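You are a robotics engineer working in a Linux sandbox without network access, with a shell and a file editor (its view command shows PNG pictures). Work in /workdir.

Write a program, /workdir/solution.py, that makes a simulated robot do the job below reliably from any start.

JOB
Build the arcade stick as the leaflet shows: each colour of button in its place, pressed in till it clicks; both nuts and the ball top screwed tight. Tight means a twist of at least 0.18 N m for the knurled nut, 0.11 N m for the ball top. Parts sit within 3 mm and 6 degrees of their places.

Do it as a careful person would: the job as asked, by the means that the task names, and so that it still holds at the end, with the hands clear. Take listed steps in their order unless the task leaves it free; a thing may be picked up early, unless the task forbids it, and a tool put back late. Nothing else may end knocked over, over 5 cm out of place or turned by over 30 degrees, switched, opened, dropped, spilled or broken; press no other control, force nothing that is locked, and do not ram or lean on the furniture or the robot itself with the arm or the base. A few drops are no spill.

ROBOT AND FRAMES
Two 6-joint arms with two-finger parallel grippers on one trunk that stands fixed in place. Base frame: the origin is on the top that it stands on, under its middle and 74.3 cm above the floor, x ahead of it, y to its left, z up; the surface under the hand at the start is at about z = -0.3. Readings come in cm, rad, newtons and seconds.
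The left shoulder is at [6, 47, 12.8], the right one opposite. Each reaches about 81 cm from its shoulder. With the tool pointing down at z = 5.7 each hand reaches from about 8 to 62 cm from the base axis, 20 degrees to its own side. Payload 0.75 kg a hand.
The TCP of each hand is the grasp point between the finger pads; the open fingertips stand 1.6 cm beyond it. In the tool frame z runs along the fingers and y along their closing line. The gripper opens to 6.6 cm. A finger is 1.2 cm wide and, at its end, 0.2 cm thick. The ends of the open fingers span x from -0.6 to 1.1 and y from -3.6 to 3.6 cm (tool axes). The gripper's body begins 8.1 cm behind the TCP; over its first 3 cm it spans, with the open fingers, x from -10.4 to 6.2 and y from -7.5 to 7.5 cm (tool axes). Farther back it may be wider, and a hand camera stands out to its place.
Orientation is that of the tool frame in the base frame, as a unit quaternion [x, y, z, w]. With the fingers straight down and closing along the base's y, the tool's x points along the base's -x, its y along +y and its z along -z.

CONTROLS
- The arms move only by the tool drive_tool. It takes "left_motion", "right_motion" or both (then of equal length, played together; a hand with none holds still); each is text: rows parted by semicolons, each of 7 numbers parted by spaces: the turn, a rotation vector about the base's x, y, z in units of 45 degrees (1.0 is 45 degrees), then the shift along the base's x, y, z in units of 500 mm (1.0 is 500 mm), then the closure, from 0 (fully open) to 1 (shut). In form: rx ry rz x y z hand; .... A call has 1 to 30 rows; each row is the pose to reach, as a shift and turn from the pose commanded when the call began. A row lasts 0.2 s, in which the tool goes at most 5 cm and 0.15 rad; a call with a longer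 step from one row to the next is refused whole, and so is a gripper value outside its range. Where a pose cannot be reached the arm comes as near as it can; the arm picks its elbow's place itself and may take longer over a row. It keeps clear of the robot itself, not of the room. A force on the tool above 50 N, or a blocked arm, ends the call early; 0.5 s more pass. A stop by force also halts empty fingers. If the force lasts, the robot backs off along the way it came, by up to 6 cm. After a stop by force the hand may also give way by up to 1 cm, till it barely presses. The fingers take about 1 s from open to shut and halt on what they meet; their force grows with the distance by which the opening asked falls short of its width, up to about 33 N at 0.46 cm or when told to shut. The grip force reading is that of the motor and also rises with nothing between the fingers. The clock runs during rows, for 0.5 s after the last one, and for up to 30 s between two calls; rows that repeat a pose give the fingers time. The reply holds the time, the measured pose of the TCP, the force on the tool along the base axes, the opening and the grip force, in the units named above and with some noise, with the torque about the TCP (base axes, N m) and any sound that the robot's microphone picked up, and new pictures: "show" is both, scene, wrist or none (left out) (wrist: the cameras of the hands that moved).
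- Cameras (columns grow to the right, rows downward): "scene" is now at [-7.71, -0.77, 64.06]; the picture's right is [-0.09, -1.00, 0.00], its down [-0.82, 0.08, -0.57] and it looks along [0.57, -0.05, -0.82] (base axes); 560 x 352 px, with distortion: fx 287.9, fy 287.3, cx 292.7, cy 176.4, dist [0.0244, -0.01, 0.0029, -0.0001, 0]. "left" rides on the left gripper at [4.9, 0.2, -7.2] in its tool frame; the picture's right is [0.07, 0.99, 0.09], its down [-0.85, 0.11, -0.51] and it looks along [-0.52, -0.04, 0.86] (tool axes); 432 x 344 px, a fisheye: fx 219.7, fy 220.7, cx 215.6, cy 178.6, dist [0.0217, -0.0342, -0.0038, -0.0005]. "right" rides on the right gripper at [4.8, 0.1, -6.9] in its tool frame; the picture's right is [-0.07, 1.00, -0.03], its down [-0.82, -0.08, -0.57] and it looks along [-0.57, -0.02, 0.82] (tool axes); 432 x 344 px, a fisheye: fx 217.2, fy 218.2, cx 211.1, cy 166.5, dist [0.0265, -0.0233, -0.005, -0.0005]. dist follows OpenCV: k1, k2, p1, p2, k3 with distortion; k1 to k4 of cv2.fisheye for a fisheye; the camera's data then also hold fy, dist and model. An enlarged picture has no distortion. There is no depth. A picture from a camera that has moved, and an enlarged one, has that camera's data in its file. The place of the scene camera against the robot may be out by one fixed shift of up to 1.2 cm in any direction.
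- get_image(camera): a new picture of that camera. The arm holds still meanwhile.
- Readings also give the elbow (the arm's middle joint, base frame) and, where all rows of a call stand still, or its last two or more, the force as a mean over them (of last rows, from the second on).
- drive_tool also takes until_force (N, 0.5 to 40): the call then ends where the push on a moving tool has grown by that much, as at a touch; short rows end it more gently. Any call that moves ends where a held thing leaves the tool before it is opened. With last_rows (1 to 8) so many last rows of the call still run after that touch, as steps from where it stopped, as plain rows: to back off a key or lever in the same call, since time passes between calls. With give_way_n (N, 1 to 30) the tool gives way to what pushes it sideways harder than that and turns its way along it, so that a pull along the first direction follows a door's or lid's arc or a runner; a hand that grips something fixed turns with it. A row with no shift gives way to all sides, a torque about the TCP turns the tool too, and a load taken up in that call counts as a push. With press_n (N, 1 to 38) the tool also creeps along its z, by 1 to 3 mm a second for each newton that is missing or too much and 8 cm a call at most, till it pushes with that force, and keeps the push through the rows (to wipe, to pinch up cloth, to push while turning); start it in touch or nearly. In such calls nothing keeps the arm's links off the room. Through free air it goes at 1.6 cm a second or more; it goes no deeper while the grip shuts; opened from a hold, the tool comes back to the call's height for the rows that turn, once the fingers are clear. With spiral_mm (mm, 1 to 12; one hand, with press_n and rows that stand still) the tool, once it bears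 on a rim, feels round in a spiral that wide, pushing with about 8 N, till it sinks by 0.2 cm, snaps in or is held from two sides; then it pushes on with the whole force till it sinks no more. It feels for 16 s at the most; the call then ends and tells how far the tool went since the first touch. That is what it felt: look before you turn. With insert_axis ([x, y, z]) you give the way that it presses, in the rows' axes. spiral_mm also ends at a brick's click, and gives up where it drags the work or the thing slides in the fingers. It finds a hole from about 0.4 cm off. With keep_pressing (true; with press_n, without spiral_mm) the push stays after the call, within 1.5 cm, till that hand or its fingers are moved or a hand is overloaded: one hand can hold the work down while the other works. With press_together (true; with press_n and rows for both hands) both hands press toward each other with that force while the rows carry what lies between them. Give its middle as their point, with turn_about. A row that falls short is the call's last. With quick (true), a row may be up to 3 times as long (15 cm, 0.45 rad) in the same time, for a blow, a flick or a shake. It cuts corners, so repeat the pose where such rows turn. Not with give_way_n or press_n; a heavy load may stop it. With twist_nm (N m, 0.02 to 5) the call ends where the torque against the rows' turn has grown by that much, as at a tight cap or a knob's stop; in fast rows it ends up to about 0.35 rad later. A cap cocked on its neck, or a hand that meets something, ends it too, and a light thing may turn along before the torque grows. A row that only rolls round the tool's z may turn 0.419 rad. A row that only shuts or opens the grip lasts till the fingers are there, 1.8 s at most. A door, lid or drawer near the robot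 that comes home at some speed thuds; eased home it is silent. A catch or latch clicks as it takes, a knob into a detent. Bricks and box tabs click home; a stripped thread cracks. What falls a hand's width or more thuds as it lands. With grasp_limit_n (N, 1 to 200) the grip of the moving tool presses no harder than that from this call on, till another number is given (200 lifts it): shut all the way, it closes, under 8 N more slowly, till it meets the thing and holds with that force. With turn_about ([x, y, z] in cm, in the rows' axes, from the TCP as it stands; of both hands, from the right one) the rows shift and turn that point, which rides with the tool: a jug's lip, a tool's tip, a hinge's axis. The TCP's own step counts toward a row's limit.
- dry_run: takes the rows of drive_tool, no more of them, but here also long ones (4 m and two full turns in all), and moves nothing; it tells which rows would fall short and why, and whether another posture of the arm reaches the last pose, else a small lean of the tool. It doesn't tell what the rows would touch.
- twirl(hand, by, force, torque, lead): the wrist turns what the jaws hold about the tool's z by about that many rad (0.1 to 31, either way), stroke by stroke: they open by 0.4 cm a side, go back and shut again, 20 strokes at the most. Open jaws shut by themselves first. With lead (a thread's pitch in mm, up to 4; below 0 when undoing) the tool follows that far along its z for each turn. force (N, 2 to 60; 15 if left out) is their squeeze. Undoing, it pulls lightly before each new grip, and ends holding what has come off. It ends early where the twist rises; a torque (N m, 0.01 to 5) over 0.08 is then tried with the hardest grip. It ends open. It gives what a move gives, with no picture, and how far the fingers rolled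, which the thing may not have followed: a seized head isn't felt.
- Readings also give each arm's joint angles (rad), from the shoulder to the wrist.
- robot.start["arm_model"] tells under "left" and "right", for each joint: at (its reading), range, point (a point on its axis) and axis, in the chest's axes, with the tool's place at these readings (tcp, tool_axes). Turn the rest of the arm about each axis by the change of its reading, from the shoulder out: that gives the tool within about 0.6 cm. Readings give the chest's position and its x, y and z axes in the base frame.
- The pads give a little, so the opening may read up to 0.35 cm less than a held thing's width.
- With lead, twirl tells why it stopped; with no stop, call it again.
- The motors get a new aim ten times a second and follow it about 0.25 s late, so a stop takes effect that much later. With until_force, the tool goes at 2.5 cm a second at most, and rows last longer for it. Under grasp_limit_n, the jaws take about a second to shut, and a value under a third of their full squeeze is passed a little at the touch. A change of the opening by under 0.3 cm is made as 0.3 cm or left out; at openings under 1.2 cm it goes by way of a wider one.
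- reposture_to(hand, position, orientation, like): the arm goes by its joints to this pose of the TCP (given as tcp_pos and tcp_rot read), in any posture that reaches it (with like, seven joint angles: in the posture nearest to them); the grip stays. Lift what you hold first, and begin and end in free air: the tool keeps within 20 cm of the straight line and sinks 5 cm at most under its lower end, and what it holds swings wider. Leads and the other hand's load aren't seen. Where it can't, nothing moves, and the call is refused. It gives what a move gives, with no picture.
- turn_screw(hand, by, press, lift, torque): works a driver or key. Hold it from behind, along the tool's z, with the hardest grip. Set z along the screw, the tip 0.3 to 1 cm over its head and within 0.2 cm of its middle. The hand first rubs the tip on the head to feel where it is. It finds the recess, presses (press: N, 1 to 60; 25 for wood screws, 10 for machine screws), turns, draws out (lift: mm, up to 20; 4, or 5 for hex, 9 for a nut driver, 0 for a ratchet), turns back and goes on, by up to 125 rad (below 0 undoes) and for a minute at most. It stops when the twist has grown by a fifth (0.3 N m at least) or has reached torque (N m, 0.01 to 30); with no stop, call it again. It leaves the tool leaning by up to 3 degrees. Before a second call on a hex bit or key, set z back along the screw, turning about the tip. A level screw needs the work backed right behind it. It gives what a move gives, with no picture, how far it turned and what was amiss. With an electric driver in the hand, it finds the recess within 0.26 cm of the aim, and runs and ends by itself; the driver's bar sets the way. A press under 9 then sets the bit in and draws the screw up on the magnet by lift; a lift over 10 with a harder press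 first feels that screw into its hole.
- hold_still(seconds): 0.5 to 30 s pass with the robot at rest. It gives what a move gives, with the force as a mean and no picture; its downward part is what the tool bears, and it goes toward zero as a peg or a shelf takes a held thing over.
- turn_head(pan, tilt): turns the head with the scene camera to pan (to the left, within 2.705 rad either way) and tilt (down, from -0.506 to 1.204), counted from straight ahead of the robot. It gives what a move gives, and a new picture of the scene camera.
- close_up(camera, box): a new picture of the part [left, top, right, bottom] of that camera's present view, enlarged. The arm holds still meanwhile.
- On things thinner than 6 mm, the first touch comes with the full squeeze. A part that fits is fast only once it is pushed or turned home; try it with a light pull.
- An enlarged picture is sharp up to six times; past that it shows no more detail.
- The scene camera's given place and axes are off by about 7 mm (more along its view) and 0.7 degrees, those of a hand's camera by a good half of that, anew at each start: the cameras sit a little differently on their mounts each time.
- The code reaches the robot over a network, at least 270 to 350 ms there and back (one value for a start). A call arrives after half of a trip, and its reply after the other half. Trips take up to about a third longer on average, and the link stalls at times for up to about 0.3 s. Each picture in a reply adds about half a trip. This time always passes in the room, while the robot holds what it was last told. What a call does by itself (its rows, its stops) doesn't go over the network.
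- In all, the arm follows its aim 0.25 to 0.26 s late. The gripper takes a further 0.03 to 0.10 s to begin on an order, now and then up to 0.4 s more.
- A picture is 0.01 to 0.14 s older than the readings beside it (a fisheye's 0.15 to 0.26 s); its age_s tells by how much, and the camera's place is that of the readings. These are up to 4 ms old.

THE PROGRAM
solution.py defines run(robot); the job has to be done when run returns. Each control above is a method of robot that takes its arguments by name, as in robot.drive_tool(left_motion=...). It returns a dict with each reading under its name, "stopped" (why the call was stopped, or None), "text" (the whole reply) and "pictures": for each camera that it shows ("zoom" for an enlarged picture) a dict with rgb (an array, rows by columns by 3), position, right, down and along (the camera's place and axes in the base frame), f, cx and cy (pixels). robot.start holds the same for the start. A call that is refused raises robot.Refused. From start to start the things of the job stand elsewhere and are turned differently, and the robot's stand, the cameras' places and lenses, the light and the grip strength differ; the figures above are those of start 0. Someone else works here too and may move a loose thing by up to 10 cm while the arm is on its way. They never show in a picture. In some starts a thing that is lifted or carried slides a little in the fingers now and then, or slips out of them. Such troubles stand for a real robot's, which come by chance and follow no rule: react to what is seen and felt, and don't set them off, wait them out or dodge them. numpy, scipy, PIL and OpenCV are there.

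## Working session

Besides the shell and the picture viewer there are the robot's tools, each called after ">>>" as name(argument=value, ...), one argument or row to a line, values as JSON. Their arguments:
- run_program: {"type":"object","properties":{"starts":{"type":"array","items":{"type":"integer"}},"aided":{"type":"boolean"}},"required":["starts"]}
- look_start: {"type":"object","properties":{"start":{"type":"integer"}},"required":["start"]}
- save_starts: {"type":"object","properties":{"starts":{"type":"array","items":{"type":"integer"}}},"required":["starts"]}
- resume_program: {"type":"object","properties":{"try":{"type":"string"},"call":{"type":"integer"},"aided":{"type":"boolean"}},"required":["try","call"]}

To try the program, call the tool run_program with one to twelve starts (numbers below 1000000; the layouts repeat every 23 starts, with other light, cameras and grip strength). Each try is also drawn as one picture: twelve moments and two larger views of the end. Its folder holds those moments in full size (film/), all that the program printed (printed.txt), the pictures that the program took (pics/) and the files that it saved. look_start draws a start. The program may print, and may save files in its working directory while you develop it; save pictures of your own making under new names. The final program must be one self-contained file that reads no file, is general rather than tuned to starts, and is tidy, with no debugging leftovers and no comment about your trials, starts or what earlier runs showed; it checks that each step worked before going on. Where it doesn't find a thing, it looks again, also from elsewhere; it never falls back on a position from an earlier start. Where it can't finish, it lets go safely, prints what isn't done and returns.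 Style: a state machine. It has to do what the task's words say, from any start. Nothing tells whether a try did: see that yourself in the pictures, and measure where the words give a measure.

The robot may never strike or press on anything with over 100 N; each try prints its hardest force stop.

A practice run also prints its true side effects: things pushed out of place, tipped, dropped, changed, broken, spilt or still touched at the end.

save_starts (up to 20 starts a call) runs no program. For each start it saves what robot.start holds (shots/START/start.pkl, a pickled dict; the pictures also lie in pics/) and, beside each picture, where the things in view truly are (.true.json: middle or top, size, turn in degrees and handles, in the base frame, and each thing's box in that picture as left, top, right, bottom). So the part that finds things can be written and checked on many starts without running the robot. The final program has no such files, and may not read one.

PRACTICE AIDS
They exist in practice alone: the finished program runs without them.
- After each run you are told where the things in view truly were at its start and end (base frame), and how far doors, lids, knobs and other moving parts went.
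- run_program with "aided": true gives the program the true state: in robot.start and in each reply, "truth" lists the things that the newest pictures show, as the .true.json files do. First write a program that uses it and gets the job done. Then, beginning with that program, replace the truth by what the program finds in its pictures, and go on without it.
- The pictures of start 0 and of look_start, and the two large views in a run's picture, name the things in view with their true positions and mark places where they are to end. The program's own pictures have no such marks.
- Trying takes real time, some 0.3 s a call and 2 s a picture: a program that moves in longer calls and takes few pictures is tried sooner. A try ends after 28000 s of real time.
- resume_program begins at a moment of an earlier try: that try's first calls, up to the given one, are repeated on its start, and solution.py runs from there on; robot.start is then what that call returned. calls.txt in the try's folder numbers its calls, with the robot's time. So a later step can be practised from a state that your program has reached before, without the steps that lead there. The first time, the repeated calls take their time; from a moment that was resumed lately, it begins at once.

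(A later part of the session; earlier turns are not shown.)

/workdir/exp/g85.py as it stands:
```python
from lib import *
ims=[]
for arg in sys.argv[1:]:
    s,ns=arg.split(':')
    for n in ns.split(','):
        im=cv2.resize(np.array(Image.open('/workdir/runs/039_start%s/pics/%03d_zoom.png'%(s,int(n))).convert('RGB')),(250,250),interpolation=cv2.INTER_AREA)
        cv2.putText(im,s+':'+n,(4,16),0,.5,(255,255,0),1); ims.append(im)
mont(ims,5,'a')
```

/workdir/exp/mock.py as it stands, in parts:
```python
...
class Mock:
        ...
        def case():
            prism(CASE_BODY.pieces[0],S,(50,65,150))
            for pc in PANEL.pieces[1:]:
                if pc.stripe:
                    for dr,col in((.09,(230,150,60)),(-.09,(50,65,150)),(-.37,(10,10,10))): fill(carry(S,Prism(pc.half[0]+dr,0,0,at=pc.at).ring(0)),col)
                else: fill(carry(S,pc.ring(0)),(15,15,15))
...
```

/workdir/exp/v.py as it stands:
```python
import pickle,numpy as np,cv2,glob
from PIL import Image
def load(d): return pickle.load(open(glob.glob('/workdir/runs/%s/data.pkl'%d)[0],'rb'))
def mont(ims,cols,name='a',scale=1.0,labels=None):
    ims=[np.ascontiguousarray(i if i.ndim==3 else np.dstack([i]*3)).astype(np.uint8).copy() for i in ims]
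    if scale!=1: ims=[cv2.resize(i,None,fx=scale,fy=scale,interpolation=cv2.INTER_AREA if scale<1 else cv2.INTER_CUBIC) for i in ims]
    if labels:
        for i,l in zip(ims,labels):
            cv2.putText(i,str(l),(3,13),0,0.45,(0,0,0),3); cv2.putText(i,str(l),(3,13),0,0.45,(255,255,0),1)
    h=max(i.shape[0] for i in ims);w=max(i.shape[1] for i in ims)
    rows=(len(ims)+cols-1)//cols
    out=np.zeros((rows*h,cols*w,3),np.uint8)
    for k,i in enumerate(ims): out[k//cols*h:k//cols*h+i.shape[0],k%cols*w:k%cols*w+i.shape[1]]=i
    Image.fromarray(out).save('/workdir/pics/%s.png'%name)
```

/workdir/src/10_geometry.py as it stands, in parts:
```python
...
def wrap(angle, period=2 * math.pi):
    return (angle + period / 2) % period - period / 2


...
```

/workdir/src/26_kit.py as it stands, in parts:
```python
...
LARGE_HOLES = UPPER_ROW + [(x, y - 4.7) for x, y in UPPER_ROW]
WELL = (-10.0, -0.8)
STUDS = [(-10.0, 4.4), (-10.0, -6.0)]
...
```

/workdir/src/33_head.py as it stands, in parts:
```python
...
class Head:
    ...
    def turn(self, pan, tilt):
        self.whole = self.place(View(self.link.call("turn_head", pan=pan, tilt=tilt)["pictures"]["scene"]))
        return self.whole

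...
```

View /workdir/pics/a.png

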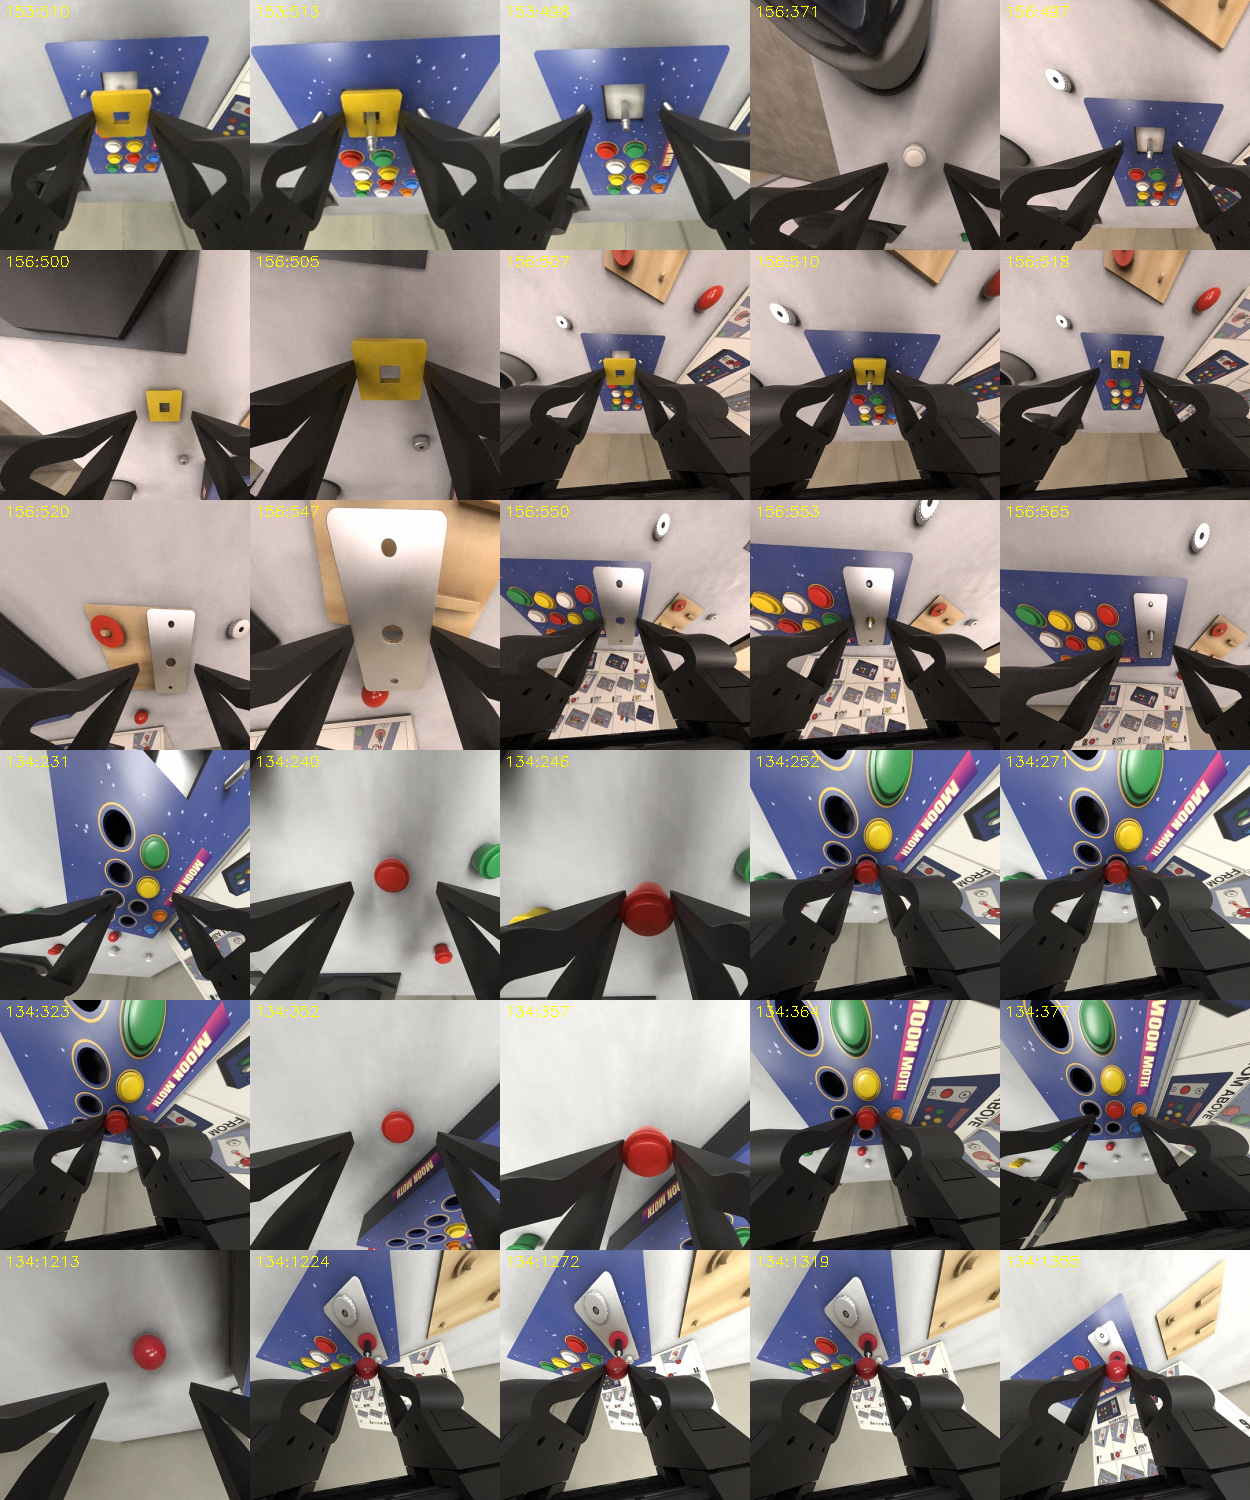

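```bash
cd /workdir/exp; ls ../runs/039_start156/pics/5[2-4]*.png | xargs -n1 basename | tr '\n' ' '; echo; cat > g86.py <<'EOF'
from lib import *
# case(x,y,z,turn) | gate(x,y,z,turn) | plate(x,y,z,turn) | washer | sleeve | nuts | ball | buttons (x,y)..., z
T={
20:"34.6 10.5 2.6 -93|34.3 20.1 3.8 -4|34.3 20.2 4.5 87|34.3 20.1 4.9|34.3 20.1 6.4|29.4 20.4 5.4 39.3 19.8 5.4|34.3 20.1 9.5|35.4 12.2 36.3 7.7 30.9 12.4 35.1 -1.0 36.1 3.4 31.8 8.0 31.6 3.6 3.8",
21:"43.3 2.9 3.0 -96|43.5 13.7 4.3 -6|43.5 13.8 5.1 85|43.5 13.7 5.5|43.5 13.8 7.3|49.1 13.2 6.1 37.9 14.3 6.1|43.5 13.8 10.8|44.4 4.8 39.7 -4.7 44.7 -5.2 40.1 0.2 39.3 5.3 43.4 -10.1 45.2 -0.3 4.3",
22:"29.2 -8.8 3.1 -4|19.4 -9.0 4.3 -96|19.5 -9.0 5.0 176|19.4 -8.9 5.3|19.4 -8.9 6.9|19.1 -14.0 5.9 19.8 -4.0 5.9|19.4 -9.0 10.1|40.6 -13.0 36.2 -11.9 36.5 -7.4 40.9 -8.4 27.2 -12.5 31.7 -11.6 32.0 -7.1 27.5 -8.0 4.3",
134:"41.4 13.2 2.8 -100|42.2 22.8 4.0 -101|42.3 22.8 4.7 80|42.2 22.8 5.1|42.2 22.8 6.7|37.3 23.7 5.6 47.2 22.0 5.6|42.2 22.8 9.8|36.1 2.3 42.8 10.2 42.1 5.8 38.4 11.0 38.0 15.5 40.6 1.6 37.6 6.6 4.0",
139:"31.2 -13.5 3.0 -97|31.7 -2.8 4.4 -8|31.8 -2.9 5.1 -97|31.7 -2.8 5.5|31.7 -2.8 7.3|26.2 -2.1 6.1 37.3 -3.5 6.1|31.7 -2.8 10.8|25.9 -25.8 27.4 -21.0 32.3 -21.7 28.0 -16.1 27.3 -11.1 30.9 -26.4 33.0 -16.8 32.3 -11.7 4.3",
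143:"36.5 -11.4 3.0 -85|34.9 -1.8 4.3 94|34.8 -1.9 4.9 -85|34.9 -1.8 5.3|34.9 -1.9 6.9|29.9 -2.2 5.9 40.0 -1.4 5.9|34.9 -1.8 10.1|37.2 -9.6 38.7 -14.0 39.1 -18.5 38.7 -23.0 32.6 -10.0 34.2 -14.4 34.5 -18.9 4.2",
144:"30.4 -1.1 2.9 -85|28.8 8.7 4.1 4|28.8 8.7 4.8 -85|28.8 8.8 5.2|28.8 8.8 6.9|23.6 8.3 5.8 34.0 9.2 5.8|28.8 8.8 10.1|31.1 0.7 32.6 -3.7 26.4 0.3 32.6 -13.0 33.0 -8.3 28.0 -4.1 28.3 -8.7 27.9 -13.4 4.1",
145:"32.5 -10.6 3.3 -100|33.6 0.2 4.6 -11|33.5 0.1 5.4 80|33.6 0.2 5.8|33.6 0.1 7.6|39.1 -0.8 6.4 28.1 1.1 6.4|33.6 0.1 11.1|26.6 -22.6 34.1 -13.9 28.8 -7.9 31.6 -23.5 33.3 -18.8 29.2 -13.0 28.3 -17.9 4.6",
148:"39.5 -8.8 3.4 -84|37.6 1.8 4.7 95|37.5 1.9 5.5 -84|37.6 1.8 5.9|37.5 1.8 7.7|43.2 2.4 6.5 32.0 1.3 6.5|37.6 1.8 11.2|40.2 -6.8 37.4 -17.0 42.5 -16.5 42.1 -21.6 35.1 -7.3 36.9 -12.1 42.0 -11.6 4.7",
150:"34.1 8.8 3.2 -77|31.2 18.0 4.4 102|31.2 18.1 5.0 -77|31.2 18.0 5.4|31.2 17.9 7.0|36.1 19.1 5.9 26.3 16.9 5.9|31.2 18.0 10.1|33.4 -3.2 33.2 1.2 37.6 2.3 37.8 -2.2 30.1 9.6 32.2 5.6 36.6 6.6 4.3",
153:"32.6 -12.4 3.4 -89|31.6 -2.3 4.6 -179|31.6 -2.5 5.3 -89|31.5 -2.4 5.7|31.5 -2.4 7.4|26.4 -2.5 6.3 36.8 -2.2 6.3|31.6 -2.4 10.6|33.4 -10.5 30.1 -19.8 28.6 -10.7 30.0 -15.2 34.8 -19.7 34.1 -24.4 34.7 -15.1 4.6",
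156:"36.5 3.8 3.2 -77|33.8 12.8 4.4 -168|33.8 12.8 5.0 -77|33.7 12.7 5.4|33.7 12.7 6.9|38.4 13.9 5.9 28.9 11.7 5.9|33.7 12.8 10.0|36.8 5.6 35.6 -3.5 32.6 4.7 40.1 -6.9 39.8 -2.5 34.6 0.7 38.9 1.7 4.3"}
print('start scale | worst side miss mm | turn miss gate, plate | heights over case middle / scale: gate plate washer sleeve nut nut ball button')
for s,t in T.items():
    c,g,p,w,sl,n,b,bt=[np.array(x.split(),float) for x in t.split('|')]; n=n.reshape(2,3)
    P=np.vstack([g[:2],p[:2],w[:2],sl[:2],b[:2],n[:,:2],bt[:-1].reshape(-1,2)])
    L=(P-c[:2])@turn(Z*math.radians(c[3]))[:2,:2]; H=np.array([WELL]+STUDS+LARGE_HOLES)
    Q=H[np.linalg.norm(L[:,None]-H,axis=2).argmin(1)]; k=(L*Q).sum()/(Q*Q).sum()
    print(s,'%.3f | %.1f |'%(k,10*np.linalg.norm(L-k*Q,axis=1).max()),wrap(g[3]-c[3],90),wrap(p[3]-c[3],180),'|',(np.r_[g[2],p[2],w[2],sl[2],n[:,2],b[2],bt[-1]]-c[2])/k)
EOF
KEEP=1 python3 g86.py; python3 g85.py 156:520,526,537,547
```

```text
520_zoom.png 526_zoom.png 531_zoom.png 532_zoom.png 533_zoom.png 534_zoom.png 535_zoom.png 537_zoom.png 547_zoom.png 
start scale | worst side miss mm | turn miss gate, plate | heights over case middle / scale: gate plate washer sleeve nut nut ball button
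20 0.957 | 1.1 | -1.0 0.0 | [1.25 1.98 2.4  3.97 2.93 2.93 7.21 1.25]
21 1.080 | 1.7 | 0.0 1.0 | [1.2  1.94 2.31 3.98 2.87 2.87 7.22 1.2 ]
22 0.972 | 1.5 | -2.0 0.0 | [1.23 1.95 2.26 3.91 2.88 2.88 7.2  1.23]
134 0.964 | 1.2 | -1.0 0.0 | [1.25 1.97 2.39 4.05 2.91 2.91 7.26 1.25]
139 1.069 | 1.8 | -1.0 0.0 | [1.31 1.96 2.34 4.02 2.9  2.9  7.3  1.22]
143 0.972 | 1.4 | -1.0 0.0 | [1.34 1.96 2.37 4.01 2.98 2.98 7.31 1.24]
144 0.998 | 1.0 | -1.0 0.0 | [1.2  1.9  2.3  4.01 2.91 2.91 7.21 1.2 ]
145 1.074 | 1.1 | -1.0 0.0 | [1.21 1.96 2.33 4.   2.89 2.89 7.26 1.21]
148 1.078 | 1.1 | -1.0 0.0 | [1.21 1.95 2.32 3.99 2.88 2.88 7.23 1.21]
150 0.962 | 1.0 | -1.0 0.0 | [1.25 1.87 2.29 3.95 2.81 2.81 7.17 1.14]
153 1.002 | 1.2 | 0.0 0.0 | [1.2  1.9  2.3  3.99 2.89 2.89 7.19 1.2 ]
156 0.936 | 1.4 | -1.0 0.0 | [1.28 1.92 2.35 3.95 2.89 2.89 7.27 1.18]
```

View /workdir/pics/a.png

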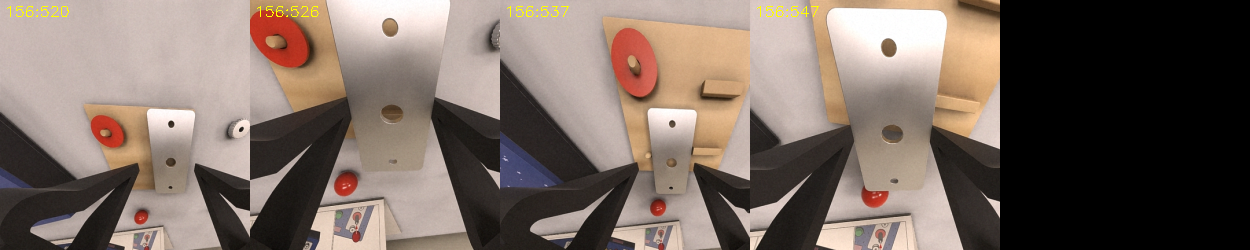

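```bash
cd /workdir; cmp solution.py runs/039_start20/solution.py && echo same-as-tested; grep -n -i "truth\|debug\|trial\|layout\|pickle\|open(\|TODO\|sleep" solution.py; grep -n "print(" solution.py | cut -c1-130
```

```text
same-as-tested
2271:                print(f"{state.name}: {setback}")
2438:            print(f"The {self.steps[0]} is not to be found.")
2513:        print(f"The {step} is screwed down with {twist:.2f} N m.")
2582:            print(f"The hands stay where they are: {setback}")
2584:            print("Not done: the whole build.")
2586:            print("Not done:", ", ".join(map(str, self.undone + self.steps)))
2588:            print("The arcade stick is built.")
```

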